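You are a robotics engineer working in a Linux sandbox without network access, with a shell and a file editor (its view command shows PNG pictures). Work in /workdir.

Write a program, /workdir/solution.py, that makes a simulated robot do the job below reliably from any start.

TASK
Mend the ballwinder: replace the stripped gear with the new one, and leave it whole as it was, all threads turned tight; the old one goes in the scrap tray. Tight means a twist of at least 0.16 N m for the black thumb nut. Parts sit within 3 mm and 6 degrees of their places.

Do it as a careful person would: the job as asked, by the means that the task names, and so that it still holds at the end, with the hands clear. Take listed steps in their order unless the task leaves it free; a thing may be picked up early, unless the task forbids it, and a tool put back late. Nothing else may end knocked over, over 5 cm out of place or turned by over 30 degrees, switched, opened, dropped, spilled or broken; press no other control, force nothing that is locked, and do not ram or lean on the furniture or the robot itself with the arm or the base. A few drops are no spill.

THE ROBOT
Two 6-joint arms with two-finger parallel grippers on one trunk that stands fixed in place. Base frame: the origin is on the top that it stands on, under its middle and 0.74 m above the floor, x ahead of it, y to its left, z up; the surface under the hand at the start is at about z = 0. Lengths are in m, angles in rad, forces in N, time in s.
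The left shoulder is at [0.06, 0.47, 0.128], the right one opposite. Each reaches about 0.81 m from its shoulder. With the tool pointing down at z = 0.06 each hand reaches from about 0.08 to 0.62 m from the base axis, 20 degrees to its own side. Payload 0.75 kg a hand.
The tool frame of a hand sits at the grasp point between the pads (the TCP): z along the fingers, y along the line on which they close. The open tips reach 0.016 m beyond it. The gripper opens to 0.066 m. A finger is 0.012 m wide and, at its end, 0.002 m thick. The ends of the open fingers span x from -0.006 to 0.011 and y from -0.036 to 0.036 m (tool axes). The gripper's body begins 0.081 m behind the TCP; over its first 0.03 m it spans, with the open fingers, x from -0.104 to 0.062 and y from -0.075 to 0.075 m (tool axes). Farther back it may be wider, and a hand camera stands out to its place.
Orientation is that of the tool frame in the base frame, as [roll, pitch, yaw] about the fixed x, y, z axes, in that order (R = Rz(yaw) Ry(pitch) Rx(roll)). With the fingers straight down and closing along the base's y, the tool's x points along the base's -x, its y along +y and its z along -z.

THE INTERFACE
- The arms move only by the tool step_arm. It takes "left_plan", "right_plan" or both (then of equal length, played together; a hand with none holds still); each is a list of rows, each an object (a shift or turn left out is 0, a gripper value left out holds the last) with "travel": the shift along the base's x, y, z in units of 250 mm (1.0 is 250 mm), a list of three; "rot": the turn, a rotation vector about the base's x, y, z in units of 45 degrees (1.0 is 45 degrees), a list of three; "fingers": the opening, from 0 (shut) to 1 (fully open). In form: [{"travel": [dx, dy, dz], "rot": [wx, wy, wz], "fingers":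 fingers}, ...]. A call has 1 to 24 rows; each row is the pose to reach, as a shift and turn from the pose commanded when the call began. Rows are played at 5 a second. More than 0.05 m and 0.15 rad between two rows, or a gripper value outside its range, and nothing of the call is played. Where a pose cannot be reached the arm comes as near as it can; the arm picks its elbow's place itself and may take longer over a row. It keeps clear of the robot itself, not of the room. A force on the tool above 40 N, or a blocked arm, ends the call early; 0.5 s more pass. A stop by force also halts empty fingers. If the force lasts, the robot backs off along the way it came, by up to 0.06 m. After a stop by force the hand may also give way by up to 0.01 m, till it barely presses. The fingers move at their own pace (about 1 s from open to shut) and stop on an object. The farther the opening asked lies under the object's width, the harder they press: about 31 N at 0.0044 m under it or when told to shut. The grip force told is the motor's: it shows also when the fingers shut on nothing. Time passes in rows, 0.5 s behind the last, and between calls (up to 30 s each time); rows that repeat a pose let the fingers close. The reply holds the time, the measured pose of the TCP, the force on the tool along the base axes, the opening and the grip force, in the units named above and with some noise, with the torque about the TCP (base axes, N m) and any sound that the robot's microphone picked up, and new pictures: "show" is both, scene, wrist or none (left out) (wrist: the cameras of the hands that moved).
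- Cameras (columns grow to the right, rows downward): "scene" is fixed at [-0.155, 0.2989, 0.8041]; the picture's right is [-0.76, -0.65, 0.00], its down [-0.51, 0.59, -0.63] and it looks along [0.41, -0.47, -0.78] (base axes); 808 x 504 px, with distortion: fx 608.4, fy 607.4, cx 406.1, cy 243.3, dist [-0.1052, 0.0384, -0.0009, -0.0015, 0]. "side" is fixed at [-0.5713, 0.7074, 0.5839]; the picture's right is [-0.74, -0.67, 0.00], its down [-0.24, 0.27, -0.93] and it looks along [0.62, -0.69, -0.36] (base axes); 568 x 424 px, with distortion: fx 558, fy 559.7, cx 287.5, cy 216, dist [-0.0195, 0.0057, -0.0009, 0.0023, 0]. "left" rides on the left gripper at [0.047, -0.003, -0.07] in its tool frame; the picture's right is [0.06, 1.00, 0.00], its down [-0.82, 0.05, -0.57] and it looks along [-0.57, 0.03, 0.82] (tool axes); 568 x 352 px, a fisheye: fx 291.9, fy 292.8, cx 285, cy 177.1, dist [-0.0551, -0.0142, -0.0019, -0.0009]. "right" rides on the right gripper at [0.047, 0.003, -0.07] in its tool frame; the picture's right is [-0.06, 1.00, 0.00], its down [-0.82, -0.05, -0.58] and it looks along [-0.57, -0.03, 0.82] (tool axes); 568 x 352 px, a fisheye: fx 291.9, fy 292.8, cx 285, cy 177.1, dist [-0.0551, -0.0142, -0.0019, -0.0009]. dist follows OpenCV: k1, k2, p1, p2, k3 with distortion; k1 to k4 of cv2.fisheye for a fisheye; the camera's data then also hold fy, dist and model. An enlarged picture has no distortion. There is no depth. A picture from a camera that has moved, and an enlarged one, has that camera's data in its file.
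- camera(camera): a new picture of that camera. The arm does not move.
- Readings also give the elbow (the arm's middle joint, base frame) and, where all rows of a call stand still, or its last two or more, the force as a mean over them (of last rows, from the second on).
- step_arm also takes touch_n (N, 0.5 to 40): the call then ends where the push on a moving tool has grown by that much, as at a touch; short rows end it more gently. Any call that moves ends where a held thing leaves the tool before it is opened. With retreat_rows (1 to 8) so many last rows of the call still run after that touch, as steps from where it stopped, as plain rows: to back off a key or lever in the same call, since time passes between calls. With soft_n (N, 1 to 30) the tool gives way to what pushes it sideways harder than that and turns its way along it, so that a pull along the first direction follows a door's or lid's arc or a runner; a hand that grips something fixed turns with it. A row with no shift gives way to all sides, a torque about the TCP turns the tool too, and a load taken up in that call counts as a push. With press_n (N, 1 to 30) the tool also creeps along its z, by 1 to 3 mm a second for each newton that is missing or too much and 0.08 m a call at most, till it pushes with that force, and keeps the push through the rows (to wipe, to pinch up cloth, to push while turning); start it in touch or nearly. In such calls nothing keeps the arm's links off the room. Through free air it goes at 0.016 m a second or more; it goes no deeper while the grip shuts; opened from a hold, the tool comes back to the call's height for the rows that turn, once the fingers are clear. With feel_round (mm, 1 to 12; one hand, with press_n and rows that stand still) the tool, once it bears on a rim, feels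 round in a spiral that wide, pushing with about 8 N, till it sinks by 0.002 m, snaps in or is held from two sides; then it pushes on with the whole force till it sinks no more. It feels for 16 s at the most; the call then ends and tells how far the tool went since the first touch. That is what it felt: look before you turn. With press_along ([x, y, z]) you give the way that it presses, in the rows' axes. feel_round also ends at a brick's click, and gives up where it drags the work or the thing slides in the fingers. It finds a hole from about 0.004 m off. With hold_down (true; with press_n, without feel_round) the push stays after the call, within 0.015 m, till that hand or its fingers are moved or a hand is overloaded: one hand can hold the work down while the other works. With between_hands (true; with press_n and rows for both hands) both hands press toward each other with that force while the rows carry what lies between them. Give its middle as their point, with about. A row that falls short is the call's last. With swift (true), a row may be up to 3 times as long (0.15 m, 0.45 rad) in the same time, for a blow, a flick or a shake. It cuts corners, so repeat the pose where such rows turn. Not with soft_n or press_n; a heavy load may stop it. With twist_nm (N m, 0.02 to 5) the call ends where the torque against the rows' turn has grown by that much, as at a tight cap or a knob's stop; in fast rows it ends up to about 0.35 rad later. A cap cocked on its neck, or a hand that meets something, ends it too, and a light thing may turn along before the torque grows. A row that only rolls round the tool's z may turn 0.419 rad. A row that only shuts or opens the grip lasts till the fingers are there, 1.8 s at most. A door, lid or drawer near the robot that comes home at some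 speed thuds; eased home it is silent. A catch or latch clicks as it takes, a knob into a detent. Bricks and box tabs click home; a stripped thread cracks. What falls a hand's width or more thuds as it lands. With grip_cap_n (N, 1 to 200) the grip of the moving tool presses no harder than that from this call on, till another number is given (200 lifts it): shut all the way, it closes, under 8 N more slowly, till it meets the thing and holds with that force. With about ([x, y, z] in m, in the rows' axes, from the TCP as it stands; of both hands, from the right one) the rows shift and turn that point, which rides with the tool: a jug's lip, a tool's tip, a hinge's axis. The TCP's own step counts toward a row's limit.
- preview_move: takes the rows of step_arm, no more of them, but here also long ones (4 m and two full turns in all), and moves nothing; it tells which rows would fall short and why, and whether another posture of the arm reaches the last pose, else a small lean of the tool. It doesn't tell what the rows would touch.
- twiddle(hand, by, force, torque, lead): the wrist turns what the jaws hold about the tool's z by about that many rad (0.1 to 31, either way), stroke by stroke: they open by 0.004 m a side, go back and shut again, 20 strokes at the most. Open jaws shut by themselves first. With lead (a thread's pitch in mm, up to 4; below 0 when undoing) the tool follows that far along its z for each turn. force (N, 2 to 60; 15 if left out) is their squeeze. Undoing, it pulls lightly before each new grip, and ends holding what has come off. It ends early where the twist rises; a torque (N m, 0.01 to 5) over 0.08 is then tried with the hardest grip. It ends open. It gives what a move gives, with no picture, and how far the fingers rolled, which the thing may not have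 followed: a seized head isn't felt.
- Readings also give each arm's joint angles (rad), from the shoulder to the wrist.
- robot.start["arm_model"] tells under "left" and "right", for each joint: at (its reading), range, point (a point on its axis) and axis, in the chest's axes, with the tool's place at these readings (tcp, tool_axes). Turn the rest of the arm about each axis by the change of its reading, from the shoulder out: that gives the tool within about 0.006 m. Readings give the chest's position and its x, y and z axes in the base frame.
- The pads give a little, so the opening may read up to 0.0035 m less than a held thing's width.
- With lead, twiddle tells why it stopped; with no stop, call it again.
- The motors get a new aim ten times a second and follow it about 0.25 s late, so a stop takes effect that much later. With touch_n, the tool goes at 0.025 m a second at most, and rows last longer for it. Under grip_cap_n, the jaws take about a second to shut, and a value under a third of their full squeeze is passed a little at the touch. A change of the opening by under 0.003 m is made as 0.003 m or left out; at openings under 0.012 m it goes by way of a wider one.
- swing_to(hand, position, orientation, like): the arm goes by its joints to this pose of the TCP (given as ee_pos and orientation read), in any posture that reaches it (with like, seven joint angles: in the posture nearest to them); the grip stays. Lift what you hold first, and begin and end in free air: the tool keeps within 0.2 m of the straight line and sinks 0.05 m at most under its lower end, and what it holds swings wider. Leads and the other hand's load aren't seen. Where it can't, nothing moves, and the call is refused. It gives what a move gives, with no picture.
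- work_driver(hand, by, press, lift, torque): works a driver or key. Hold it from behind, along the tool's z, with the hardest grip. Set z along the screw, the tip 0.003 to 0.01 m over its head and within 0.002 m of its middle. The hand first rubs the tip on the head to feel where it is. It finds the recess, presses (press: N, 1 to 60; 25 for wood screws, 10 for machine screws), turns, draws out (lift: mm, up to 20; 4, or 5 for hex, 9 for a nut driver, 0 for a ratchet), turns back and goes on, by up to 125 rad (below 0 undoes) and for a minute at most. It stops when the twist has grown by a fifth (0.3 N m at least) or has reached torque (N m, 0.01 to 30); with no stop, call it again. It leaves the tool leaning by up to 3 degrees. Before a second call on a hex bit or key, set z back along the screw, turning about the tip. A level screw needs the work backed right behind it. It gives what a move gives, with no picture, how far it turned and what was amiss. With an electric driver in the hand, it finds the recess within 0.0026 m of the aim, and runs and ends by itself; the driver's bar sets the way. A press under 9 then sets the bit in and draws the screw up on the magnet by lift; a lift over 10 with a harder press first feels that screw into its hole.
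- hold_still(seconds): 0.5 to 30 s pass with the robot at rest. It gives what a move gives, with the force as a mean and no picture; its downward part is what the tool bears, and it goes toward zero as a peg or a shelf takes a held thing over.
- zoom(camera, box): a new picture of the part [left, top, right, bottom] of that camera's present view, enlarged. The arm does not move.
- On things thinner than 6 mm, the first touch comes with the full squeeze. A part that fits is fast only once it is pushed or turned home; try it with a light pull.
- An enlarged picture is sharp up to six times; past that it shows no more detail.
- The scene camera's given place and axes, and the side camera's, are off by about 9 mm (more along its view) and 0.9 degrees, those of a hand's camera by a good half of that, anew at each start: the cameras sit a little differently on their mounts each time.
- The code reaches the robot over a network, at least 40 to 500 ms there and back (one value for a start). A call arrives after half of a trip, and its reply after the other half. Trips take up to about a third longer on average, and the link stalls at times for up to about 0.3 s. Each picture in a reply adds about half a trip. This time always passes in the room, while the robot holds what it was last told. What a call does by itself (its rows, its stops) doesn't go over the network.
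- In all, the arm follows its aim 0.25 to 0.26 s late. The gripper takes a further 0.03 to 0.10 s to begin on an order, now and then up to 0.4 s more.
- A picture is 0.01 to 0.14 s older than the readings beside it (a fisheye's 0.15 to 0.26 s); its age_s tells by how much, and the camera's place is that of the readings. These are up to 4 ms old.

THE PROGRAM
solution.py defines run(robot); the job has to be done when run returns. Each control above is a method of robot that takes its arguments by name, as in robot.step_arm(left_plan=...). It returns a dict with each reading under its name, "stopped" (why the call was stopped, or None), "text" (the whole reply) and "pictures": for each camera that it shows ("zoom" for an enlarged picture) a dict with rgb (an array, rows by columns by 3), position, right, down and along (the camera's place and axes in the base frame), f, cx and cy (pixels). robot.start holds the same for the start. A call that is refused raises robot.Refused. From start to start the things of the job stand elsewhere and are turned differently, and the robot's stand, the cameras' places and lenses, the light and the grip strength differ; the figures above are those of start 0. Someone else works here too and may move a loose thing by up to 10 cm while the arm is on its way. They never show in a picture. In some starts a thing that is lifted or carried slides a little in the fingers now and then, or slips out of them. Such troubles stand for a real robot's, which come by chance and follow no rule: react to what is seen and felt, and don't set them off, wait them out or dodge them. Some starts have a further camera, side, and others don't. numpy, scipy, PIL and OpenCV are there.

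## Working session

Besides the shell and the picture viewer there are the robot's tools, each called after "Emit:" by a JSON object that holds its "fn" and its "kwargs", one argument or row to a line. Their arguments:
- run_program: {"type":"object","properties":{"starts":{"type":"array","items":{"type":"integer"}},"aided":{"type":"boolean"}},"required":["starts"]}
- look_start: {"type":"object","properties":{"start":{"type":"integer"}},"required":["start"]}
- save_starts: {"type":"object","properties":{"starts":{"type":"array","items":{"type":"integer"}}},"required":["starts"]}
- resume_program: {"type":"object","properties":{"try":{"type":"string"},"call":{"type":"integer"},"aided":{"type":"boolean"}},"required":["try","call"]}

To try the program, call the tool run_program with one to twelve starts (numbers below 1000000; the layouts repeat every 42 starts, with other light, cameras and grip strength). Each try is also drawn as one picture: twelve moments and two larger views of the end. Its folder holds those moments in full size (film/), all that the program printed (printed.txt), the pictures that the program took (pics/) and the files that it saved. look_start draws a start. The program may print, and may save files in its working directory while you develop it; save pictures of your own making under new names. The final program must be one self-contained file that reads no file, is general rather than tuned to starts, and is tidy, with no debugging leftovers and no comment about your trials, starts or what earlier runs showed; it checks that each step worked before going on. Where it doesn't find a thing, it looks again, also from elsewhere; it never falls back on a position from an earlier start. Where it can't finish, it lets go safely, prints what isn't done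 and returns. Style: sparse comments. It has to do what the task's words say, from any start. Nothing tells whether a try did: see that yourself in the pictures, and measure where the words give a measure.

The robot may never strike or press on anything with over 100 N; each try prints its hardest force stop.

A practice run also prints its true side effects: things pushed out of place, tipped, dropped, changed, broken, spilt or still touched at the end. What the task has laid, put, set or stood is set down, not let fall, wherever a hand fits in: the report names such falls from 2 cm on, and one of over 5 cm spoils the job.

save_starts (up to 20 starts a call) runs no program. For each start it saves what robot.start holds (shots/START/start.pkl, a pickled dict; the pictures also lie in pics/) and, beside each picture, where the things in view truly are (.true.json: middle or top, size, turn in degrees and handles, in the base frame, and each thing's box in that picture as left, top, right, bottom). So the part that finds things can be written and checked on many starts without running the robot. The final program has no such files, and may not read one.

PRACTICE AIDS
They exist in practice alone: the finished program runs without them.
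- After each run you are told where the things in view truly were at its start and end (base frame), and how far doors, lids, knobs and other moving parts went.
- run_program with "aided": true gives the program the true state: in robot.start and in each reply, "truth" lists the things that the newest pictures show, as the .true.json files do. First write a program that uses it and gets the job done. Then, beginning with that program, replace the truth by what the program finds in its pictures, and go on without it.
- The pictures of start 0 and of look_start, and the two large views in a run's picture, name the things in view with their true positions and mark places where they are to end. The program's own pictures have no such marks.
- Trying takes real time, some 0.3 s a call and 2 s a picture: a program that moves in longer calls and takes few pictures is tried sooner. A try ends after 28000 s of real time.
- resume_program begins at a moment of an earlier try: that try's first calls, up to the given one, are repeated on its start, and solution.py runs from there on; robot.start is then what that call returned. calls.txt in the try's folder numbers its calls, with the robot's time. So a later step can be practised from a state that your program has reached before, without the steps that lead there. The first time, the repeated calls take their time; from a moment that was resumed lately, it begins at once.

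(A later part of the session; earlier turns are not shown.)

```bash
cd /workdir && cat src/d_hand.py
```

```text
from c_shapes import *  # BUILD


# ---------------------------------------------------------------- one arm

JOINTS = [0, 1, 3, 4, 5, 6]
STIFFNESS = np.array([60, 280, 240, 100, 200, 50.0])
SAG = 0.05
OPEN = 66 * MM
TIP = 16 * MM
PAD = 2.5 * MM
LEAD = 1 * MM / (2 * np.pi)
TOUCH = 8
HAND = 18
FALLEN = 40 * DEG
SPRING = []; import sys  # DEV
CLOSE_UP = [150, 0, 420, 270]


class Trouble(Exception):
    pass


class Belief:
    """A Kalman filter over the arms' errors and the winder's place."""

    def __init__(self):
        self.mean, self.cover = np.zeros(0), np.zeros((0, 0))

    def add(self, sigma):
        block = slice(len(self.mean), len(self.mean) + len(sigma))
        self.mean = np.pad(self.mean, (0, len(sigma)))
        self.cover = np.pad(self.cover, (0, len(sigma)))
        self.loosen(block, sigma)
        return block

    def loosen(self, block, sigma, keep=1.0):
        self.mean[block] *= keep
        self.cover[block] *= keep
        self.cover[:, block] *= keep
        self.cover[block, block] += np.diag(np.square(sigma))

    def learn(self, B, shift, cover):
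        before = B @ self.cover @ B.T
        gain = self.cover @ B.T @ np.linalg.inv(before)
        share = (np.eye(len(B)) - cover @ np.linalg.inv(before))[:, :6] * sigmas(0.3, 0.15)
        self.mean += gain @ shift
        self.cover -= gain @ (before - cover - share @ share.T) @ gain.T


class Hand:
    """An arm whose true pose is its reading plus an error learnt from its camera."""

    def __init__(self, robot, name, belief):
        self.robot, self.name, self.belief = robot, name, belief
        model, chest = robot.start["arm_model"][name], np.array(robot.start["chest position"])
        self.zero, self.limits, self.axes = (np.array(model[k])[JOINTS] for k in ("at", "range", "axis"))
        self.pivots = np.array(model["point"])[JOINTS] + chest
        self.tool = pose(model["tcp"] + chest, rotvec(np.transpose(model["tool_axes"])))
        self.shoulder = self.pivots[1]
        self.snapped = False
        self.take(robot.start)
        self.mount = self.stated_mount = inv(self.reading) @ View(robot.start["pictures"][name]).stated
        self.slack = np.zeros(6)
        self.steady = belief.add(np.r_[[2 * DEG] * 6, [0.06] * 2, sigmas(0.5, 0.3), sigmas(6, 1.5)])
        self.passing = belief.add(sigmas(1, 0.3))
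        self.seen_at = self.reading
        self.held = None

    def forward(self, q):
        T, columns = np.eye(4), []
        for axis, pivot, turn in zip(self.axes, self.pivots, q - self.zero):
            columns.append((T[:3, :3] @ axis, apply(T, pivot)))
            T = T @ pose(pivot, axis * turn) @ pose(-pivot)
        T = T @ self.tool
        axes, pivots = np.transpose(columns, (1, 0, 2))
        return T, np.c_[np.cross(axes, T[:3, 3] - pivots), axes].T

    def joints_for(self, T, q):
        for _ in range(30):
            here, J = self.forward(q)
            miss = gap(here, T)
            if norm(miss) < 1e-6:
                break
            step = np.linalg.solve(J.T @ J + 1e-5 * np.eye(6), J.T @ miss)
            q = q + step / max(1, abs(step).max() / 0.4)
        return q

    def joints_at(self, T, q):
        """The joint readings, near q, at which the hand truly is at T."""
        q = self.joints_for(T, q)
        return self.joints_for(moved(T, -self.error(q)), q)

    def reaches(self, poses):
        q = self.q
        for T in poses:
            q = self.joints_at(T, np.r_[q[:5], self.roll(T) * np.sign(self.shoulder[1])])
            within = (q > self.limits[:, 0] + 0.05) & (q < self.limits[:, 1] - 0.05)
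            short = norm(gap(moved(self.forward(q)[0], self.error(q)), T)[:3])
            if not within[:5].all() or short > 5 * MM or q[4] < 0.25:  # a straight wrist may flip over
                return False
        return True

    def take(self, reply):
        self.reply = reply
        get = lambda key: np.array(reply[f"{self.name}_{key}"])
        self.reading = pose(get("ee_pos"), Rotation.from_euler("xyz", get("orientation")).as_rotvec())
        self.q = self.joints_for(self.reading, get("joint angles")[JOINTS])
        self.dead_band = np.array([2.2, 4.2 + 21 * self.reach(self.reading), 4.2, 1.5, 2.8, 2.5]) * 1e-3
        self.opening, self.force, self.torque = float(get("opening")), get("force"), get("wrist_torque")
        self.snapped |= "snap" in str(reply.get("heard"))

    def error_basis(self, q):
        T, J = self.forward(q)
        sag = [J[:, 1] * (norm(T[:2, 3] - self.shoulder[:2]) - 0.4), J[:, 2] * (abs(J[2, 2]) - 0.28)]
        B = np.zeros((6, len(self.belief.mean)))
        B[:, self.steady] = np.c_[J, np.transpose(sag), np.kron(np.eye(2), T[:3, :3]), np.eye(6)]
        B[:, self.passing] = np.eye(6)
        return B

    def error(self, q):
        return self.error_basis(q) @ self.belief.mean

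    @property
    def pose(self):
        return moved(self.reading, self.error(self.q))

    @property
    def command(self):
        return self.forward(self.q + self.slack)[0]

    @property
    def spring(self):
        """How far the hand would spring if nothing held it."""
        J = self.forward(self.q)[1]
        return -J @ (J.T @ np.r_[self.force, self.torque] / STIFFNESS)

    @property
    def blocked(self):
        return self.force[2] > TOUCH or norm(self.spring[:2]) > 16 * MM

    def forget(self):
        """The passing part of the error fades with the way gone since the last picture."""
        way = gap(self.seen_at, self.reading)
        keep = 0.95 * np.exp(-norm(way[:3]) / 0.15 - norm(way[3:]) / 1.5)
        self.belief.loosen(self.passing, sigmas(1.5, 0.4) * np.sqrt(1 - keep ** 2), keep)
        self.seen_at = self.reading

    def sight(self):
        self.take(self.robot.hold_still(seconds=0.5))
        self.forget()
        views = [View(self.robot.camera(camera=self.name)["pictures"][self.name]),
                 View(self.robot.zoom(camera=self.name, box=CLOSE_UP)["pictures"]["zoom"])]
        return Sight(views, self.pose @ self.mount, [(fingers(self.opening), inv(self.mount), 1.5 * MM)])

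    def bearing(self, p):
        return np.arctan2(p[1] - self.shoulder[1], p[0] - self.shoulder[0])

    def roll(self, T):
        return wrap(heading(T) - self.bearing(T[:3, 3]))

    def strain(self, T):
        return 0.003 * abs(self.roll(T)) + (abs(self.roll(T)) > 2.9)

    def reach(self, T):
        return norm(T[:2, 3] - self.shoulder[:2])

    def balls(self, opening):
        """Balls (x, y, z, r) in the tool frame that cover the hand (the first HAND of them) and its load."""
        finger = [(4, 2, 9, 7), (2, 6, -6, 11), (0, 12, -26, 18), (-2, 18, -52, 26)]
        balls = [(x, side * (y + opening / MM / 2), z, r) for x, y, z, r in finger for side in (1, -1)]
        balls += [(0, y, -94, 27) for y in (-55, -28, 0, 28, 55)]
        balls += [(-7, 0, -135, 36), (0, 0, -195, 36), (-55, 0, -125, 20), (-90, 0, -118, 28), (51, 0, -79, 17)]
        load = apply(self.held.local, self.held.dots) if self.held else np.zeros((0, 3))
        return np.r_[np.array(balls) * MM, np.pad(load, ((0, 0), (0, 1)))]

    def play(self, steps, opening=None, **options):
        """Run rows given as shifts and turns; tells whether they ran to their end."""
        sag = pose(w=SAG * np.cross(self.reading[:3, 3] - self.shoulder, (0, 0, 1)))
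        rows = [{"travel": (d[:3] / 0.25).tolist(), "rot": apply(sag, d[3:] / (45 * DEG)).tolist()} for d in steps]
        for row, width in zip(rows, np.broadcast_to(opening, len(rows))) if opening is not None else ():
            row["fingers"] = float(np.clip(width / OPEN, 0, 1))
        about = np.array(options.get("about", (0, 0, 0)))
        aim = pose(about - apply(pose(w=steps[-1][3:]), about)) @ moved(self.command, steps[-1])
        self.take(self.robot.step_arm(**{self.name + "_plan": rows}, **options))
        aim = self.q if self.reply["stopped"] else self.joints_for(aim, self.q)
        self.slack = np.clip(aim - self.q, -self.dead_band, self.dead_band)
        SPRING.append((self.robot.n, sys._getframe(1).f_code.co_name, self.spring, self.name, self.q, self.slack, np.array(steps[-1]), self.pose, self.force, self.torque, self.forward(self.q)[1], self.reply['stopped'], options))  # DEV
        if self.held and self.opening < self.held.width / 2:
            part, self.held = self.held, None
            part.place(part.pose, None)
            part.lost = True
            raise Trouble(f"the {part.name} slipped out of the fingers")
        return not self.reply["stopped"]

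    def way_to(self, T):
        """The change of command that brings the hand to T, taking up the joints' dead band."""
        q = self.joints_for(moved(self.reading, gap(self.pose, T)), self.q)
        q = self.joints_for(moved(T, -self.error(q)), q)
        urge = np.clip((q - self.q) / 0.004, -1, 1)
        slack = self.slack + abs(urge) * (np.sign(urge) * self.dead_band - self.slack)
        return gap(self.command, self.forward(q + slack)[0])

    def go(self, T, speed=0.12, opening=None, **options):
        way = self.way_to(T)
        n = int(max(norm(way[:3]) / speed * 5, norm(way[3:]) / 0.13)) + 1
        if n > 23:
            return (self.go(moved(self.pose, gap(self.pose, T) / 2), speed, opening, **options)
                    and self.go(T, speed, opening, **options))
        shares = np.arange(1, n + 1) / n if n < 3 else np.r_[(np.arange(n) + 0.6) / n, 1]
        return self.play(np.outer(shares, way), opening, **options)

    def settle(self, T, across=0.6 * MM, height=1.2 * MM, turn=0.6 * DEG, tries=12, **options):
        for _ in range(tries):
            miss = gap(self.pose, T)
            if norm(miss[:2]) < across and abs(miss[2]) < height and norm(miss[3:]) < turn:
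                break
            aim = T if norm(miss[:3]) > 3 * MM else moved(self.pose, 0.7 * miss)
            if not self.go(aim, 0.05, **options) or self.blocked:
                break

    def swing(self, T):
        self.take(self.robot.swing_to(hand=self.name, position=T[:3, 3].tolist(),
                                      orientation=Rotation.from_matrix(T[:3, :3]).as_euler("xyz").tolist(),
                                      like=self.robot.start[f"{self.name}_joint angles"]))

    def relax(self):
        self.play([gap(self.command, self.reading)])

    def open(self, opening):
        self.held = None
        self.play(np.zeros((2, 6)), opening, grip_cap_n=200)

    def shut(self, force=200):
        self.play(np.zeros((2, 6)), 0, grip_cap_n=force)

    def push(self, newtons):
        """Make the resting tool push down harder by this much, without drifting sideways."""
        J = self.forward(self.q)[1]
        return self.play([J @ (J[2] * -newtons / STIFFNESS)])

    def press(self, newtons, till_snap=False):
        for _ in range(14 if till_snap else 8):
            if abs(newtons - self.force[2]) < 3 or (till_snap and self.snapped):
                break
            self.push(np.clip((newtons - self.force[2]) / 2, -12, 5))

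    def ease(self):
        if norm(self.spring[:2]) > 9 * MM:
            self.play([self.spring * (-0.7, -0.7, 0, 0, 0, 0)])
        if not -8 < self.force[2] < 4:
            self.press(1)

    def spin(self, turns, centre, **options):
        """Roll through these angles about a centre between the pads, following a thread."""
        about = self.pose[:3, 0] * apply(inv(self.pose), centre)[0]
        steps = np.outer(turns, np.r_[0, 0, LEAD, -self.command[:3, 2]])
        return self.play(steps, about=about.tolist(), swift=True, **options)
```

```bash
cd /workdir && cat src/e_bench.py
```

```text
from d_hand import *  # BUILD
from devlog import *  # BUILD


# ---------------------------------------------------------------- the bench: what lies where, and ways between

BODY = np.array([(0.06, y, *post) for y in (-0.47, 0.47) for post in ((0.02, 0.105), (0.28, 0.06))]
                + [(0, 0, 0.1, 0.047)] + [(-0.28 * (z - 0.09), 0, z, 0.042) for z in np.arange(0.12, 0.6, 0.03)])


def clearance(T, balls, posts):
    """The least distance between balls that ride on T and upright posts (x, y, top, r)."""
    d = apply(T, balls[:, :3])[:, None] - posts[:, :3]
    aside, above = np.hypot(d[..., 0], d[..., 1]) - posts[:, 3], d[..., 2]
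    distance = np.where((aside > 0) & (above > 0), np.hypot(aside, above), np.maximum(aside, above))
    return (distance - balls[:, 3:]).min()


class Bench:
    def __init__(self, robot):
        self.robot, self.belief = robot, Belief()
        self.winder = Winder(self.belief)
        self.hands = [Hand(robot, name, self.belief) for name in ("left", "right")]
        self.parts = make_parts()
        self.base, self.train, self.tray, self.cone, self.crank, *self.nuts, self.bridge, self.old, self.new = self.parts
        self.cameras = {name: View(picture).stated for name, picture in robot.start["pictures"].items()
                        if name in ("scene", "side")}
        for part in (self.base, self.train, self.cone, self.crank, *self.nuts, self.bridge, self.old):
            part.parent, part.local, part.fast = self.winder, part.home, True
        self.body = Part("robot", "black", robot_shape())
        self.body.place(np.eye(4), None)
        self.base.lost, self.work, self.outward = True, None, 0
        self.setbacks, self.chance = 0, np.random.default_rng(0)
        self.bare, self.leaflet = np.zeros(GRID.shape[:2], bool), np.zeros((0, 4))

    def others(self, *parts):
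        return [p for p in self.parts if p.local is not None and not p.lost and p not in parts]

    def fixed_sights(self):
        for name, camera in self.cameras.items():
            yield Sight([View(self.robot.camera(camera=name)["pictures"][name])], camera)

    def align(self, sight, frame, cover):
        """Fit a shift of the frame that carries the camera and one of the winder; the bridge has a little play."""
        marks = [p for p in (self.base, self.bridge, *self.nuts) if p.parent is self.winder and p is not self.work]
        winder, mount, screens = self.winder.pose, inv(frame) @ sight.camera, sight.hiding(self.others(*marks))
        cover = block_diag(cover, np.diag([0.4 * MM, 0.4 * MM, 0.2 * DEG]) ** 2)

        def layout(x):
            T = inv(moved(frame, x[:6]) @ mount) @ moved(winder, np.r_[x[6:8], 0, 0, 0, x[8]])
            return [(p.shape, T @ (flat(*x[9:11], 0, x[11]) @ p.home if p is self.bridge else p.home)) for p in marks]

        x, cover, score = fit(sight.views, layout, seek(sight.view, layout, cover, screens), cover, screens)
        return x[:9], cover[:9, :9], score

    def look(self, hand):
        """A hand's pictures; where they show the winder, hand and winder are placed anew by them."""
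        sight, belief = hand.sight(), self.belief
        sight.shows_winder = False
        if self.work is not self.cone and self.setbacks < 2:
            self.miss(sight, [self.cone])
        in_view = sample(sight.open_pixels(), sight.pixels(apply(self.winder.pose, self.base.dots))).mean()
        if self.base.lost or in_view < 0.12:
            trace(self, "look", hand, sight, "no winder")  # DEV
            return sight
        belief.loosen(self.winder.block, [0.5 * MM, 0.5 * MM, 0.2 * DEG])
        B = np.r_[hand.error_basis(hand.q), np.eye(len(belief.mean))[self.winder.block]]
        tries = []
        for slid in (0, 12):
            doubt = np.array([MM, MM, 0.3 * DEG]) * slid
            x, cover, score = self.align(sight, hand.pose, B @ belief.cover @ B.T + np.diag(np.pad(doubt, (6, 0)) ** 2))
            tries.append((score - 0.004 * slid, x, cover, doubt))
            if score > 0.62:
                break
        score, x, cover, doubt = max(tries, key=lambda m: m[0])
        if score > 0.4:
            belief.loosen(self.winder.block, doubt)
            belief.learn(B, x, cover)
            sight.camera, sight.shows_winder = hand.pose @ hand.mount, True
        trace(self, "look", hand, sight, fg(x[:6]), f(x[6:] / [MM, MM, DEG]), *["%.2f" % t[0] for t in tries])  # DEV
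        return sight

    def locate(self, sight, part, sigma, least=0.42):
        others = self.others(part, self.tray)
        frame = part.parent.pose if part.parent in self.hands else flat(*part.pose[:3, 3], yaw_of(part.pose))
        score, T = sight.match(part, part.pose, sigma, others, frame)
        share = sight.share(part.tone, part, T, others)
        score += 0.1 * (share > 0.85 and not part.parent)
        found = score > least and share > (0.2 if score > 0.62 else 0.3) and not part.sunk(T)
        trace(self, "locate", part, T, "%.2f %.2f" % (score, share), found)  # DEV
        if found:
            part.place(T, part.parent)
        return found

    def refined(self, sight, part, T):
        """Edge scores and poses of a loose part that seems to be at T; on the winder it is higher and may lean."""
        middle = apply(T, part.middle)
        ray = (sight.camera[:3, 3] - middle) / (sight.camera[2, 3] - middle[2])
        perched = self.footprint([self.base], 0.03)[cell_of(middle)]
        cover = np.diag(sigmas([3, 3, 1], [10, 10, 8] if perched or part is self.crank else [2, 2, 8]) ** 2)
        for way in (0.015 * ray, 0.06 * np.ptp(part.corners[:, 0]) * T[:3, 0]) if perched else ():
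            cover[:3, :3] += np.outer(way, way)
        for lift in np.arange(4 if perched else 1) * 0.013:
            up = pose(lift * ray)
            score, fine = sight.match(part, up @ T, cover, self.others(part, self.tray), up @ pose(middle))
            score *= not part.sunk(fine)
            yield score, fine if score > 0.35 else T

    def guesses(self, sight, part, tilts, near=None, within=0.25):
        """The poses that a loose part may have by this picture, best first: (edge score, contrast, pose)."""
        found, known = [], [self.body, *self.others(part, self.base, self.tray)]
        table = grown(np.uint8(self.bare), 20) | (near is None)
        for tilt in tilts:
            for contrast, T in sight.spot(part, part.rests(tilt), known, near, within)[:10]:
                if contrast > 0.6 and table[cell_of(apply(T, part.middle))]:
                    score, T = max(self.refined(sight, part, T), key=lambda m: m[0])
                    found.append((score, contrast, T))
        return sorted(found, key=lambda m: -m[0] - m[1] / 2)

    def pick_out(self, sight, part):
        """Search a picture for a part that stands on the table."""
        for score, contrast, T in self.guesses(sight, part, part.tilts[:1]):
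            trace(self, "spot", part, T, "%.2f %.2f" % (contrast, score))  # DEV
            if contrast > 0.85 and (part is self.tray or contrast > 1.15 or contrast + score > 1.55):
                part.place(T, None)
                return True
        return False

    def hover(self, p, height, hand=None):
        """Bring a hand to look at a point, with the fingers at least this high over it; None if it can't."""
        hand = hand or min(self.hands, key=lambda h: h.reach(pose(p)))
        self.make_room(hand)
        for rise in height + np.array([0, 0.03, 0.06, 0.1]):
            poses = [down(p + (0, 0, rise), hand.bearing(p) + roll) @ pose((rise / 2, 0, 0))
                     for roll in np.arange(-2.5, 2.6, 0.5)]
            index, room = self.roomiest(hand, poses, OPEN)
            if room > 0.01 and -0.1 < poses[index][0, 3] < 0.4:
                self.travel(hand, poses[index], OPEN)
                return hand

    def lookouts(self, near):
        """Pictures from the fixed cameras, then from hands that go and look, the nearest places first."""
        for hand in self.hands:
            if hand.pose[2, 3] < 0.23:
                self.rest(hand)
        yield from self.fixed_sights()
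        y = self.winder.pose[1, 3]
        places = [np.array([x, np.clip(y + dy, -0.22, 0.22), 0]) for dy in (0, 0.14, -0.14, 0.3, -0.3) for x in (0.08, 0.24)]
        for p in sorted(places, key=lambda p: norm(p - near)):
            if hand := self.hover(p, 0.17):
                yield self.look(hand)

    def inspect(self, part, p):
        """Go and see whether and how the part lies near p, or has dropped on its pins."""
        last, self.work = part.pose, part
        part.lost, part.parked = True, False
        for height, within, least in ((0.125, 0.16, 0.75), (0.06, 0.05, 0.9)):
            hand = self.hover(p, height)
            if not hand:
                break
            sight = self.look(hand)
            for other in self.others(part):
                if not other.parent and norm((other.centre - p)[:2]) < 0.07:
                    self.locate(sight, other, sigmas([15, 15, 1], [1, 1, 8]), 0.6)
            found = self.guesses(sight, part, part.tilts, p, within)
            for score, contrast, T in found[:3]:  # DEV
                trace(self, "spot", part, T, "tilt %.0f %.2f %.2f" % (tilt_of(T) / DEG, contrast, score))  # DEV
            score, contrast, T = found[0] if found else (0, 0, last)
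            part.parent, part.local = self.winder, raised(part.home, 3 * MM)
            sigma = sigmas([0.5, 0.5, 5], [1, 1, 1 if part is self.bridge else 8])
            part.lost = False
            if not self.locate(sight, part, sigma, max(score - 0.05, 0.5)):
                part.lost = score + contrast / 2 < least
                part.place(last if part.lost else T, None)
            if part.lost:
                break
            p = part.centre
        part.fast &= part.lost or part.parent is self.winder
        self.work = None
        return not part.lost

    def find(self, part):
        near = part.centre * (1, 1, 0)
        if part is self.tray:
            part.lost = not any(self.pick_out(sight, part) for sight in self.lookouts(near))
        elif not self.inspect(part, near):
            for sight in self.lookouts(near):
                found = self.guesses(sight, part, part.tilts, near, 0.4)
                if found and self.inspect(part, apply(found[0][2], part.middle)):
                    break
        if part.lost:
            raise Trouble(f"the {part.name} is nowhere to be seen")

    def miss(self, sight, parts):
        """Mark as lost those of the loose parts in whose place bare wood shows."""
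        for part in parts:
            if part in self.others() and not part.parent:
                part.lost = sight.share("wood", part, part.pose) - sight.share(part.tone, part, part.pose) > 0.68
                d = sight.share("wood", part, part.pose) - sight.share(part.tone, part, part.pose)  # DEV
                trace(self, "wood", part.name, "%.2f" % d, "GONE" * int(part.lost)) if d > 0.1 else 0  # DEV

    def find_winder(self):
        riders = [p for p in (self.cone, self.crank, *self.nuts, self.train) if p.parent is self.winder][:4]
        for sight in self.lookouts(self.winder.pose[:3, 3]):
            found = [(contrast + np.mean([sight.share(p.tone, p, W @ p.home) for p in riders]), W)
                     for contrast, T in sight.spot(self.base, spins(36)[:18], [])[:8]
                     for W in (T @ turn for turn in spins(2)) if W[0, 1] * self.outward >= 0]
            score, W = max(found, key=lambda m: m[0], default=(0, None))
            trace(self, "winder", *["%.2f" % m[0] for m in sorted(found, key=lambda m: -m[0])[::4]])  # DEV
            if score > 0.95:
                break
        else:
            raise Trouble("the ballwinder is nowhere to be seen")
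        self.base.lost = False
        self.belief.loosen(self.winder.block, [10 * MM, 10 * MM, 2 * DEG], 0)
        self.belief.mean[self.winder.block] = *W[:2, 3], yaw_of(W)
        cover = np.diag(np.r_[sigmas(0.1, 0.01), 6 * MM, 6 * MM, 4 * DEG] ** 2)
        self.belief.mean[self.winder.block] += self.align(sight, sight.camera, cover)[0][6:]

    def survey(self):
        for hand in self.hands:
            hand.go(self.resting(hand, aside=False), opening=OPEN)
        for hand in self.hands:
            for views in (hand.sight().views, [View(self.robot.start["pictures"][hand.name])]):
                mount = find_mount(views, hand.opening, hand.stated_mount)
                if mount is not None:
                    hand.mount = mount
                    break
            else:
                raise Trouble(f"the {hand.name} camera doesn't show its fingers")
        self.find_winder()
        fixed, sights = list(self.fixed_sights()), [self.look(hand) for hand in self.hands]
        for hand in self.hands:
            end = min((nut.pose for nut in self.nuts), key=hand.reach)
            self.hover(end[:3, 3], 0.14, hand)
            sights.append(self.look_at_winder(hand))
            self.rest(hand)
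        for name, sight in zip(self.cameras, fixed):
            x, _, score = self.align(sight, sight.camera, np.diag(np.r_[sigmas(9, 0.9), [1e-4] * 3] ** 2))
            trace(self, "camera", name, fg(x[:6]), "%.2f" % score)  # DEV
            if score > 0.4:
                sight.camera = self.cameras[name] = moved(sight.camera, x[:6])
        self.map_table(sights + fixed[:1])
        for part in (self.tray, self.new):
            if not any(self.pick_out(sight, part) for sight in chain(sights, fixed, self.lookouts(self.cone.centre))):
                raise Trouble(f"the {part.name} is nowhere to be seen")

    def look_at_winder(self, hand):
        """Look, from higher up if need be, till the winder is recognised."""
        start = hand.pose
        for rise in (0, 0.03, 0.07, 0.12):
            if rise:
                hand.go(raised(start, rise))
                self.belief.loosen(self.winder.block, [rise / 8, rise / 8, rise])
            sight = self.look(hand)
            if sight.shows_winder:
                return sight
        self.base.lost = True
        raise Trouble("the ballwinder can't be made out")

    def footprint(self, parts, margin):
        mask = np.zeros(GRID.shape[:2], np.uint8)
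        for part in parts:
            cells = np.transpose(cell_of(apply(part.pose, part.corners))[::-1])
            cv2.fillConvexPoly(mask, cv2.convexHull(np.int32(cells)), 1)
        return grown(mask, round(margin / CELL)) > 0

    def map_table(self, sights):
        """Where bare wood shows, and posts for the leaflet, which leans away from the winder."""
        wood = np.max([sight.plan("wood") for sight in sights], 0) > 0.5
        self.bare = cv2.medianBlur(np.uint8(wood), 5) > 0
        elsewhere = ~self.bare & ~self.footprint([self.base], 0.02) & (np.linalg.norm(GRID, axis=-1) > 0.08)
        print_ = np.max([sight.plan("green") for sight in sights], 0) > 0.7
        sheet = GRID[::4, ::4][(elsewhere & (grown(np.uint8(print_ & elsewhere), 15) > 0))[::4, ::4]]
        if len(sheet):
            away = sheet - self.winder.pose[:3, 3]
            foot = min(away, key=norm)
            sheet[:, 2] = np.clip(2 * (away @ foot / norm(foot) - norm(foot)), 0, 0.25) + 0.02
            self.leaflet = np.pad(sheet, ((0, 0), (0, 1)), constant_values=0.008)

    def free_place(self, hand, part, rests, *grips):
        """Where on bare table the held part can lie in one of these ways, with room for the hand now and in the grips."""
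        free = self.bare & ~self.footprint(self.others(part), CELL) & (np.linalg.norm(GRID, axis=-1) > 0.075)
        room = cv2.distanceTransform(np.uint8(free), cv2.DIST_L2, 5) * CELL
        margin = {self.cone: 0.05, self.bridge: 0.025}.get(part, 0.035)
        home = apply(self.winder.pose, part.home[:3, 3] * (1, 1, 0))
        cells = GRID[::2, ::2].reshape(-1, 3)
        reach = np.linalg.norm(cells[:, :2] - hand.shoulder[:2], axis=1)
        cells = cells[(cells[:, 0] > -0.01) & (cells[:, 0] < home[0] + 0.12) & (reach > 0.19) & (reach < 0.5)]
        merit = np.array([np.minimum(room[cell_of(cells[:, None] + apply(T, part.dots))].min(1), margin) for T in rests])
        merit -= 0.04 * np.linalg.norm(cells - home, axis=1)
        balls, posts = hand.balls(part.width + 0.02)[:HAND], self.posts(hand)
        best, most = None, -np.inf
        for _ in range(600):
            i, j = np.unravel_index(merit.argmax(), merit.shape)
            if merit[i, j] <= max(most, 0):
                break
            T = pose(cells[j]) @ rests[i]
            tools = [T @ grip for grip in (inv(part.local), *grips)]
            total = merit[i, j] - max(3 * max(0.015 - clearance(U, balls, posts), 0) + hand.strain(U) for U in tools)
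            if total > most and all(hand.reaches([U]) for U in tools):
                best, most = T, total
            merit[i, np.linalg.norm(cells - cells[j], axis=1) < 0.03] = 0
        if most < -0.02:
            raise Trouble(f"there is no room to put the {part.name} down")
        trace(self, "place", part.name, f(best[:2, 3] / MM), "%.0f %.0f" % (yaw_of(best) / DEG, most / MM))  # DEV
        return best

    def posts(self, hand, *but):
        dots = [np.pad(apply(p.pose, p.dots), ((0, 0), (0, 1))) for p in self.others(hand.held, *but)]
        other, = (h for h in self.hands if h is not hand)
        balls = other.balls(other.opening)
        tops = apply(other.pose, balls[:, :3]) + balls[:, 3:] * (0, 0, 1)
        return np.vstack([BODY, self.leaflet, np.c_[tops, balls[:, 3]], *dots])

    def roomiest(self, hand, poses, opening, *but):
        """The index of the pose within reach that has most room, less the wrist's strain, and that figure.

        After setbacks chance has a say, so that the same poor choice isn't made again.
        """
        balls, posts = hand.balls(opening)[:HAND], self.posts(hand, *but)
        rooms = np.array([min(clearance(T, balls, posts), 0.025) - hand.strain(T) for T in poses])
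        order = np.argsort(self.chance.normal(-rooms, max(self.setbacks - 1, 0) * 2 * MM))
        return next(((i, rooms[i]) for i in order if hand.reaches([poses[i]])), (0, -1))

    def route(self, hand, goal, opening):
        """Poses of a low way from above the hand to above the goal that keeps clear of things."""
        start = hand.pose
        turn = hand.roll(goal) - hand.roll(start) + wrap(hand.bearing(goal[:3, 3]) - hand.bearing(start[:3, 3]))
        way = gap(start, moved(goal, np.r_[0, 0, 0, 0, 0, -turn]))
        balls, posts = hand.balls(opening), np.r_[self.posts(hand), [(0, 0, 0.012, 1)]]
        if not hand.held and self.cone.local is not None and not self.cone.parent:
            posts = np.r_[posts, [(*self.cone.centre[:2], 0.09, 0.13)]]  # someone may move it meanwhile
        first, last = (max(clearance(T, balls, posts), 4 * MM) for T in (start, goal))
        length = norm(way[:2]) + 0.05 * abs(turn)
        ways = []
        for level in min(way[2], 0) + np.array([0, 0.02, 0.04, 0.06, 0.09, 0.12, 0.16, 0.2]):
            for bow in (0, 0.04, -0.04, 0.09):
                for begin, end in ((0, 1), (0, 0.4), (0.6, 1)):
                    heights = max(level, 0), max(level, way[2])
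                    cost = heights[0] + heights[1] / 2 + abs(bow) / 2 + 0.01 * (begin - end)
                    ways.append((cost, heights, bow, begin, end))
        best, least = None, np.inf
        for cost, heights, bow, begin, end in sorted(ways):
            count = int(max((norm(way[:2]) + 2 * abs(bow)) / 0.015, abs(turn) / (end - begin) / 0.2)) + 3
            poses, lack = [], 0
            for s in np.linspace(0, 1, count):
                T = moved(start, np.r_[s * way[:2], np.interp(s, (0, 1), heights), s * way[3:]])
                poses.append(moved(T, np.r_[bow * np.sin(np.pi * s), 0, 0, 0, 0, turn * ramp(s, begin, end)]))
                wanted = min(0.018, first + s * length / 3, last + (1 - s) * length / 3)
                lack = max(lack, wanted - clearance(poses[-1], balls, posts))
                if cost + 20 * lack >= least:
                    break
            else:
                cost += 20 * lack + 0.5 * sum(not hand.reaches(some) for some in (poses[:1], poses[:0:-3]))
                if cost < least:
                    best, least = poses, cost
                    worst = lack  # DEV
        trace(self, "route", hand.name, f(goal[:3, 3] / MM), "roll %.1f lack %.0f z" % (hand.roll(goal), worst / MM), f([best[0][2, 3] / MM, best[-1][2, 3] / MM]))  # DEV
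        return best

    def travel(self, hand, goal, opening=None):
        corners = [hand.pose, *self.route(hand, goal, opening or hand.opening), goal]
        legs = [gap(a, b) for a, b in zip(corners, corners[1:])]
        rows = np.cumsum([0] + [max(norm(d[:2]) / 0.03, abs(d[2]) / 0.02, norm(d[3:]) / 0.135, 1e-6) for d in legs])
        marks = np.interp(np.linspace(0, rows[-1], int(rows[-1]) + 2), rows, np.arange(len(rows)))[:-1]
        poses = [moved(corners[int(m)], legs[int(m)] * (m % 1)) for m in marks]
        for i in range(0, len(poses) - 1, 20):
            leg = poses[i + 1:i + 21]
            if not hand.play([gap(poses[i], T) for T in leg], opening) or norm(gap(hand.pose, leg[-1])[:3]) > 0.04:
                raise Trouble(f"the {hand.name} arm was stopped on its way")
        hand.go(goal, opening=opening)

    def resting(self, hand, aside=True):
        side = np.sign(hand.shoulder[1])
        p = (0.21, 0.38 * side, 0.26) if aside else (0.14, 0.29 * side, 0.25)
        return down(p, hand.bearing(p) - 0.19 * side, -0.3)

    def rest(self, hand):
        try:
            if norm(gap(hand.pose, self.resting(hand))[:3]) > 0.03:
                self.travel(hand, self.resting(hand))
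        except Trouble:
            if hand.pose[2, 3] < 0.19:
                raise
            hand.swing(self.resting(hand))

    def make_room(self, hand=None):
        for other in self.hands:
            if other is not hand:
                self.rest(other)
```

```bash
cd /workdir && sed -n 1,330p src/f_job.py
```

```text
from e_bench import *  # BUILD


# ---------------------------------------------------------------- taking, carrying and setting down

SLANT = 43 * DEG
HOLD = 22
SEARCH = np.array([(0, 0), (0, 0), (-1, 0), (1, 0), (0, 0.9), (0, -0.9), (-1.9, 0), (1.9, 0),
                   (-1, 1.4), (1, -1.4), (-1, -1.4), (1, 1.4)]) * MM


def tool_at(p, yaw):
    return down(p, yaw) @ pose((-PAD, 0, -TIP))


def leaning(T, lean):
    return T @ pose((PAD, 0, TIP), (0, lean, 0)) @ pose((-PAD, 0, -TIP))


def handle_grip(part, T, lean, turn=0.0):
    """Tool pose for a part that has fallen over, leaning in from the side of its top."""
    return down(apply(T, part.handle), np.arctan2(T[1, 2], T[0, 2]) + turn, -lean) @ pose((-PAD, 0, 5 * MM - TIP))


class Handler(Bench):
    def leeway(self, part):
        yaw = 4 if part is self.bridge else 7
        if part.parent is None:
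            return sigmas([7, 7, 2], [*[0.5 if part.parked and part is not self.crank else 3] * 2, yaw])
        if part.parent is not self.winder:
            return sigmas([3, 0.5, 3], [1.2, 5, yaw])
        if part in (self.cone, self.crank):
            return sigmas(1, [1.5, 1.5, yaw])
        return sigmas([0.4, 0.4, 1], [0.7, 0.7, 0.4 if part is self.bridge else yaw])

    def height(self, part):
        """How far the part is above its seat."""
        return part.pose[2, 3] - part.home[2, 3]

    def grips(self, part, headings):
        """Sets of tool poses by which the part can be taken as it lies, the better sets first."""
        T, tilt = part.pose, tilt_of(part.pose)
        if tilt > FALLEN:
            turns = np.arange(0, 360, 15 if tilt > 160 * DEG else 180) * DEG
            yield [handle_grip(part, T, SLANT, turn) for turn in (turns if len(turns) > 2 else [0])]
            tools = [handle_grip(part, T, 0, turn) for turn in turns]
        else:
            frame = T @ pose((0, 0, part.tips))
            if tilt < 7 * DEG:
                frame = flat(*frame[:3, 3], yaw_of(T))
            tools = [frame @ tool_at((0, 0, 0), h * DEG) for h in headings or part.headings or range(0, 360, 15)]
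            yield [U for U in tools if abs(U[2, 1]) < 0.15] or tools
        yield tools
        for lean in (20 * DEG, 40 * DEG) if not part.parent else ():
            yield [leaning(U, way * lean) for U in tools for way in (-1, 1)]

    def reach_for(self, hand, part, headings=None):
        """Bring the open fingers round a part."""
        self.work, opening = part, min(part.width + 20 * MM, OPEN)
        for tools in self.grips(part, headings):
            index, room = self.roomiest(hand, tools, opening, part)
            if room > 0:
                break
        if room < -3 * MM and not part.parent:
            self.drag(hand, part)
        tool, grip = tools[index], inv(part.pose) @ tools[index]
        at = lambda height: raised(moved(tool, gap(tool, part.pose @ grip) * (1, 1, 1, 0, 0, 1)), height)
        over = min(part.top - tool[2, 3] + TIP, 24 * MM) + 8 * MM
        if not self.cone.parent and part is not self.cone and tool[2, 3] + over < 0.09:
            if norm(self.cone.centre - part.centre) < 0.2 and tool[2, 2] < -0.97:
                self.travel(hand, at(0.12 - tool[2, 3]), opening)
                self.sight_work(hand, part)
        self.travel(hand, at(over + 0.025), opening)
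        for height, across, tries in ((over, 2, 2), (0, 1.5, 2), (0, 0.8, 5)):
            self.sight_work(hand, part)
            hand.settle(at(height), across * MM, 2 * across * MM, 1.2 * across * DEG, tries, touch_n=18)
            if hand.blocked and norm(gap(hand.pose, at(height))[:3]) > 6 * MM:
                break
        trace(self, "hand", hand, "round")  # DEV
        if norm(gap(hand.pose, at(0))[:3]) > 6 * MM:
            if self.setbacks > 1 and not self.footprint([self.base], 0)[cell_of(part.centre)]:
                self.back_off()
                self.drag(hand, part)
            part.lost = not part.fast
            raise Trouble(f"the fingers can't get round the {part.name}")

    def set_tips_on(self, hand, spot):
        """Bring the shut fingertips down on spot()."""
        self.make_room(hand)
        self.travel(hand, raised(spot(), 0.03), 0.03)
        (self.look_at_winder if self.footprint([self.base], 0)[cell_of(spot()[:3, 3])] else self.look)(hand)
        hand.shut()
        hand.settle(raised(spot(), 0.008), 1.5 * MM, 3 * MM, 2 * DEG, 4, touch_n=18)
        hand.go(raised(spot(), -1 * MM), 0.02)

    def drag(self, hand, part):
        """Draw a part that can't be gripped where it lies toward freer table, with the fingertips on top of it."""
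        crown = np.r_[apply(part.pose, part.handle)[:2], part.top]
        tools = [leaning(tool_at(crown, yaw * DEG), lean) for yaw in range(0, 360, 30) for lean in (-0.6, 0, 0.6)]
        index, room = self.roomiest(hand, [raised(T, 0.01) for T in tools], 0.03, part)
        if room > 0:
            self.set_tips_on(hand, lambda: tools[index])
            hand.press(9)
            ball, posts = np.array([[*part.centre[:2], -0.1, 0]]), self.posts(hand, part)
            way = max((pose(0.045 * T[:3, 0]) for T in spins(16)), key=lambda T: clearance(T, ball, posts))
            hand.go(way @ hand.pose, 0.03)
        part.lost = True
        raise Trouble(f"there was no room round the {part.name}")

    def sight_work(self, hand, part):
        sight = self.look_at_winder(hand) if part.parent else self.look(hand)
        part.lost = not (self.track(sight, part) or part.fast)
        for thing in (part, self.cone):
            if thing.lost:
                raise Trouble(f"the {thing.name} isn't where it was")

    def track(self, sight, part):
        return any(self.locate(sight, part, wider * self.leeway(part), least) for wider, least in ((1, 0.42), (3, 0.52)))

    def grip(self, hand, part, force=200):
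        hand.shut(force)
        trace(self, "hand", hand, "shut")  # DEV
        if abs(hand.opening - part.width) > 5 * MM:
            part.lost = True
            raise Trouble(f"the fingers missed the {part.name}")

    def take(self, hand, part):
        point = part.handle if tilt_of(part.pose) > FALLEN else (0, 0, part.tips)
        part.place(part.pose, hand)
        part.local[1, 3] -= apply(part.local, point)[1]
        hand.held, part.parked = part, False

    def draw_up(self, hand, part, holder=None):
        """Lift the gripped part off its pins or the table; a firm pull needs a holder on the winder."""
        start, was = hand.pose, (part.pose, part.parent)
        way = part.entry - self.height(part) + 4 * MM if part.parent else 0
        self.take(hand, part)
        for _ in range(25):
            miss = gap(hand.pose, start)
            trace(self, "hand", hand, "up")  # DEV
            if -miss[2] >= way or -hand.force[2] > (35 if holder else 14):
                break
            if holder and -miss[2] < 5 * MM:
                holder.press(np.clip(6 - hand.force[2], HOLD, 33))
                hand.push(-4)
            else:
                hand.go(moved(hand.pose, np.r_[miss[:2] / 2, 3.5 * MM, miss[3:] / 4]))
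        if way and (-miss[2] < way or -hand.force[2] > 9):
            hand.held = None
            part.place(*was)
            hand.ease()
            raise Trouble(f"the {part.name} won't come off")
        hand.go(raised(hand.pose, 0.012 if way else 0.02), 0.05)
        part.fast = False

    def pick_up(self, part):
        hand = self.hand_for(part)
        self.make_room(hand)
        across = [(yaw_of(self.winder.pose) - yaw_of(part.pose)) / DEG + turn for turn in (0, 180)]
        self.reach_for(hand, part, across if part.parent and part in (self.old, self.new) else None)
        self.grip(hand, part)
        self.draw_up(hand, part)

    def hand_for(self, part):
        goal = self.tray.pose if part is self.old else self.winder.pose @ part.home
        return min(self.hands, key=lambda hand: max(hand.reach(part.pose), hand.reach(goal)))

    def carry(self, part, places, over):
        """Bring the held part above the roomiest of the places(), and give that one in the same form."""
        hand = part.parent
        index, _ = self.roomiest(hand, [T @ inv(part.local) for T in places()], part.width + 12 * MM)
        self.travel(hand, raised(places()[index] @ inv(part.local), over))
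        return lambda: places()[index]

    def lower(self, part, place, floor, gate=0):
        """Sink in steps, keeping over the place, till the part rests on something or reaches the floor given.

        Just above the gate it waits till it is well in line.
        """
        hand, heights, waits = part.parent, [], 0
        for _ in range(45):
            miss = gap(part.pose, place())
            height = -miss[2]
            trace(self, "  sink", fg(-miss), f(hand.force))  # DEV
            waiting = 0 < gate and 1.2 * MM < height - gate < 4.5 * MM and norm(miss[:2]) > 0.55 * MM and waits < 6
            waits += waiting
            heights += [] if waiting else [height]
            if height < floor or hand.force[2] > TOUCH or (len(heights) > 5 and heights[-6] - height < 1.5 * MM):
                break
            step = 0 if waiting else np.clip(min(abs(height - gate), height) / 2, 1.5 * MM, 3 * MM)
            hand.go(moved(part.pose, np.r_[np.clip(0.6 * miss[:2], -MM, MM), -step, 0.3 * miss[3:]]) @ inv(part.local))

    def release(self, hand, part, parent):
        part.place(part.pose, parent)
        hand.held = None
        hand.ease()
        hand.open(part.width + 12 * MM)
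        part.lost = not (self.track(self.look(hand), part) or part.fast)
        hand.go(raised(hand.pose, part.top - hand.pose[2, 3] + TIP + 0.015), 0.06)
        self.work = None

    def parking(self, part):
        """The places for a held part, as a function; one that had fallen over is stood up as far as the grip allows."""
        hand, up = part.parent, part.local[:3, 2]
        if part is self.old and not self.tray.lost and up[2] < -0.45:
            return lambda: [flat(*self.tray.pose[:2, 3], 4 * MM) @ turn for turn in spins(24)]
        if part is self.crank and up[2] < -0.45:  # it stays upright with its arm lying on an end of the base
            taken = self.footprint([p for p in self.others(part) if not p.parent], 0.03)
            ends = [flat(151 * MM * end, 33 * MM * side, 0, -end * np.pi / 2) for end in (-1, 1) for side in (-1, 1)]
            ends = [T for T in ends if not taken[cell_of((self.winder.pose @ T)[:3, 3])]
                    and hand.reach(self.winder.pose @ T) < hand.reach(self.winder.pose)]
            if ends:
                return lambda: [self.winder.pose @ T for T in ends]
        if up[2] < -0.45:
            rest, grips = np.eye(4), []
        elif part in (self.cone, self.crank) and hand.pose[2, 2] < -0.9:
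            rest, grips = part.pose, [inv(part.pose) @ handle_grip(part, part.pose, SLANT)]
        else:
            rest, grips = down((0, 0, 0), 0, 50 * DEG) @ part.local, []
        T = self.free_place(hand, part, [turn @ part.lying(rest) for turn in spins(24)], *grips)
        return lambda: [T]

    def put_down(self, part):
        hand = part.parent
        self.track(self.look(hand), part)
        place = self.carry(part, self.parking(part), 0.04)
        sight, into_tray = self.look(hand), self.in_tray(place())
        doubt = 10 * MM if self.track(sight, part) and self.setbacks < 3 else 22 * MM
        if into_tray:
            self.track(sight, self.tray)
            trace(self, "tray share %.2f" % sight.share("blue", self.tray, self.tray.pose, [part]))  # DEV
            self.tray.lost = sight.share("blue", self.tray, self.tray.pose, [part]) < 0.55
            if self.tray.lost:
                raise Trouble("the tray isn't where it was")
        hand.settle(raised(place() @ inv(part.local), 0.016), 2 * MM, 3 * MM, 2 * DEG, 3)
        self.lower(part, place, -7 * MM)
        if gap(place(), part.pose)[2] > doubt:
            self.bare &= ~self.footprint([part], 0.01)
            self.tray.lost |= into_tray
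            raise Trouble(f"something is in the way under the {part.name}")
        part.parked = tilt_of(place()) < DEG and hand.pose[2, 2] < -0.9
        self.release(hand, part, None)
        part.lost |= not part.parked

    def in_tray(self, T):
        return not self.tray.lost and (abs(apply(inv(self.tray.pose) @ T, self.old.middle)) < (0.05, 0.035, 0.025)).all()

    def astray(self, part):
        """Whether a loose part has fallen over, lies on something or is in the hands' way."""
        if part.parent or part.parked or part is self.tray or (part is self.old and self.in_tray(part.pose)):
            return False
        crowded = self.footprint(self.others(part), 0.055 if part is self.cone else 0)[cell_of(part.centre)]
        room = self.roomiest(self.hand_for(part), next(self.grips(part, None)), part.width + 20 * MM, part)[1]
        return crowded or room <= 0 or tilt_of(part.pose) > (30 if part is self.crank else 8) * DEG

    def take_stock(self):
        """Find what has gone from its place, and set it down in good order."""
        if self.base.lost:
            self.find_winder()
        self.miss(next(self.fixed_sights()), self.parts)
        for part in self.parts:
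            if part.lost and part.local is not None:
                self.find(part)
        for part in self.others():
            for _ in range(3):
                if not self.astray(part):
                    break
                self.pick_up(part)
                self.put_down(part)
                if part.lost:
                    self.find(part)
            part.parked = tilt_of(part.pose) < FALLEN

    def back_off(self):
        for hand in sorted(self.hands, key=lambda h: bool(h.held)):
            if hand.held:
                hand.ease()
                self.put_down(hand.held)
            elif hand.pose[2, 3] < 0.18:
                hand.ease()
                hand.open(hand.opening + 12 * MM)
                hand.go(raised(hand.pose, 0.04), 0.06)
            self.rest(hand)
        self.work = None

    def let_go(self):
        """Leave the work safe: set down what is held, where it is if need be, and draw back."""
        try:
            self.back_off()
        except (Trouble, self.robot.Refused):
            for hand in self.hands:
                if hand.held:
                    hand.held = None
                    hand.go(raised(hand.pose, TIP - hand.pose[2, 3]), touch_n=TOUCH)
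                hand.open(hand.opening + 12 * MM)
                hand.go(raised(hand.pose, max(0.2 - hand.pose[2, 3], 0)))

    def attempt(self, step):
        for self.setbacks in range(12):
            try:
                if self.setbacks:
                    self.back_off()
                return step()
            except (Trouble, self.robot.Refused) as error:
                print(f"Setback: {error}.")
                trace(self, "SETBACK", error)  # DEV
        raise Trouble("too many setbacks")


# ---------------------------------------------------------------- the job

THREAD = 6 * MM
TIGHT = 0.3


class Job(Handler):
    def steps(self):
        first, second = self.nuts
        return [("survey the table", self.begin),
                ("take off the cone", lambda: self.remove(self.cone, self.pull_cone)),
                ("take off the nut by the cone", lambda: self.remove(second, self.unscrew)),
                ("take off the crank", lambda: self.remove(self.crank, self.pull_crank)),
                ("take off the nut by the crank", lambda: self.remove(first, self.unscrew)),
                ("take off the bridge", lambda: self.remove(self.bridge, self.pick_up)),
                ("scrap the stripped gear", self.scrap),
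                ("fit the new gear", lambda: self.refit(self.new, self.let_seat)),
                ("fit the bridge", lambda: self.refit(self.bridge, self.let_seat)),
                ("tighten the nut by the crank", lambda: self.refit(first, self.screw_down)),
                ("tighten the nut by the cone", lambda: self.refit(second, self.screw_down)),
                ("fit the crank", lambda: self.refit(self.crank, self.press_home)),
```

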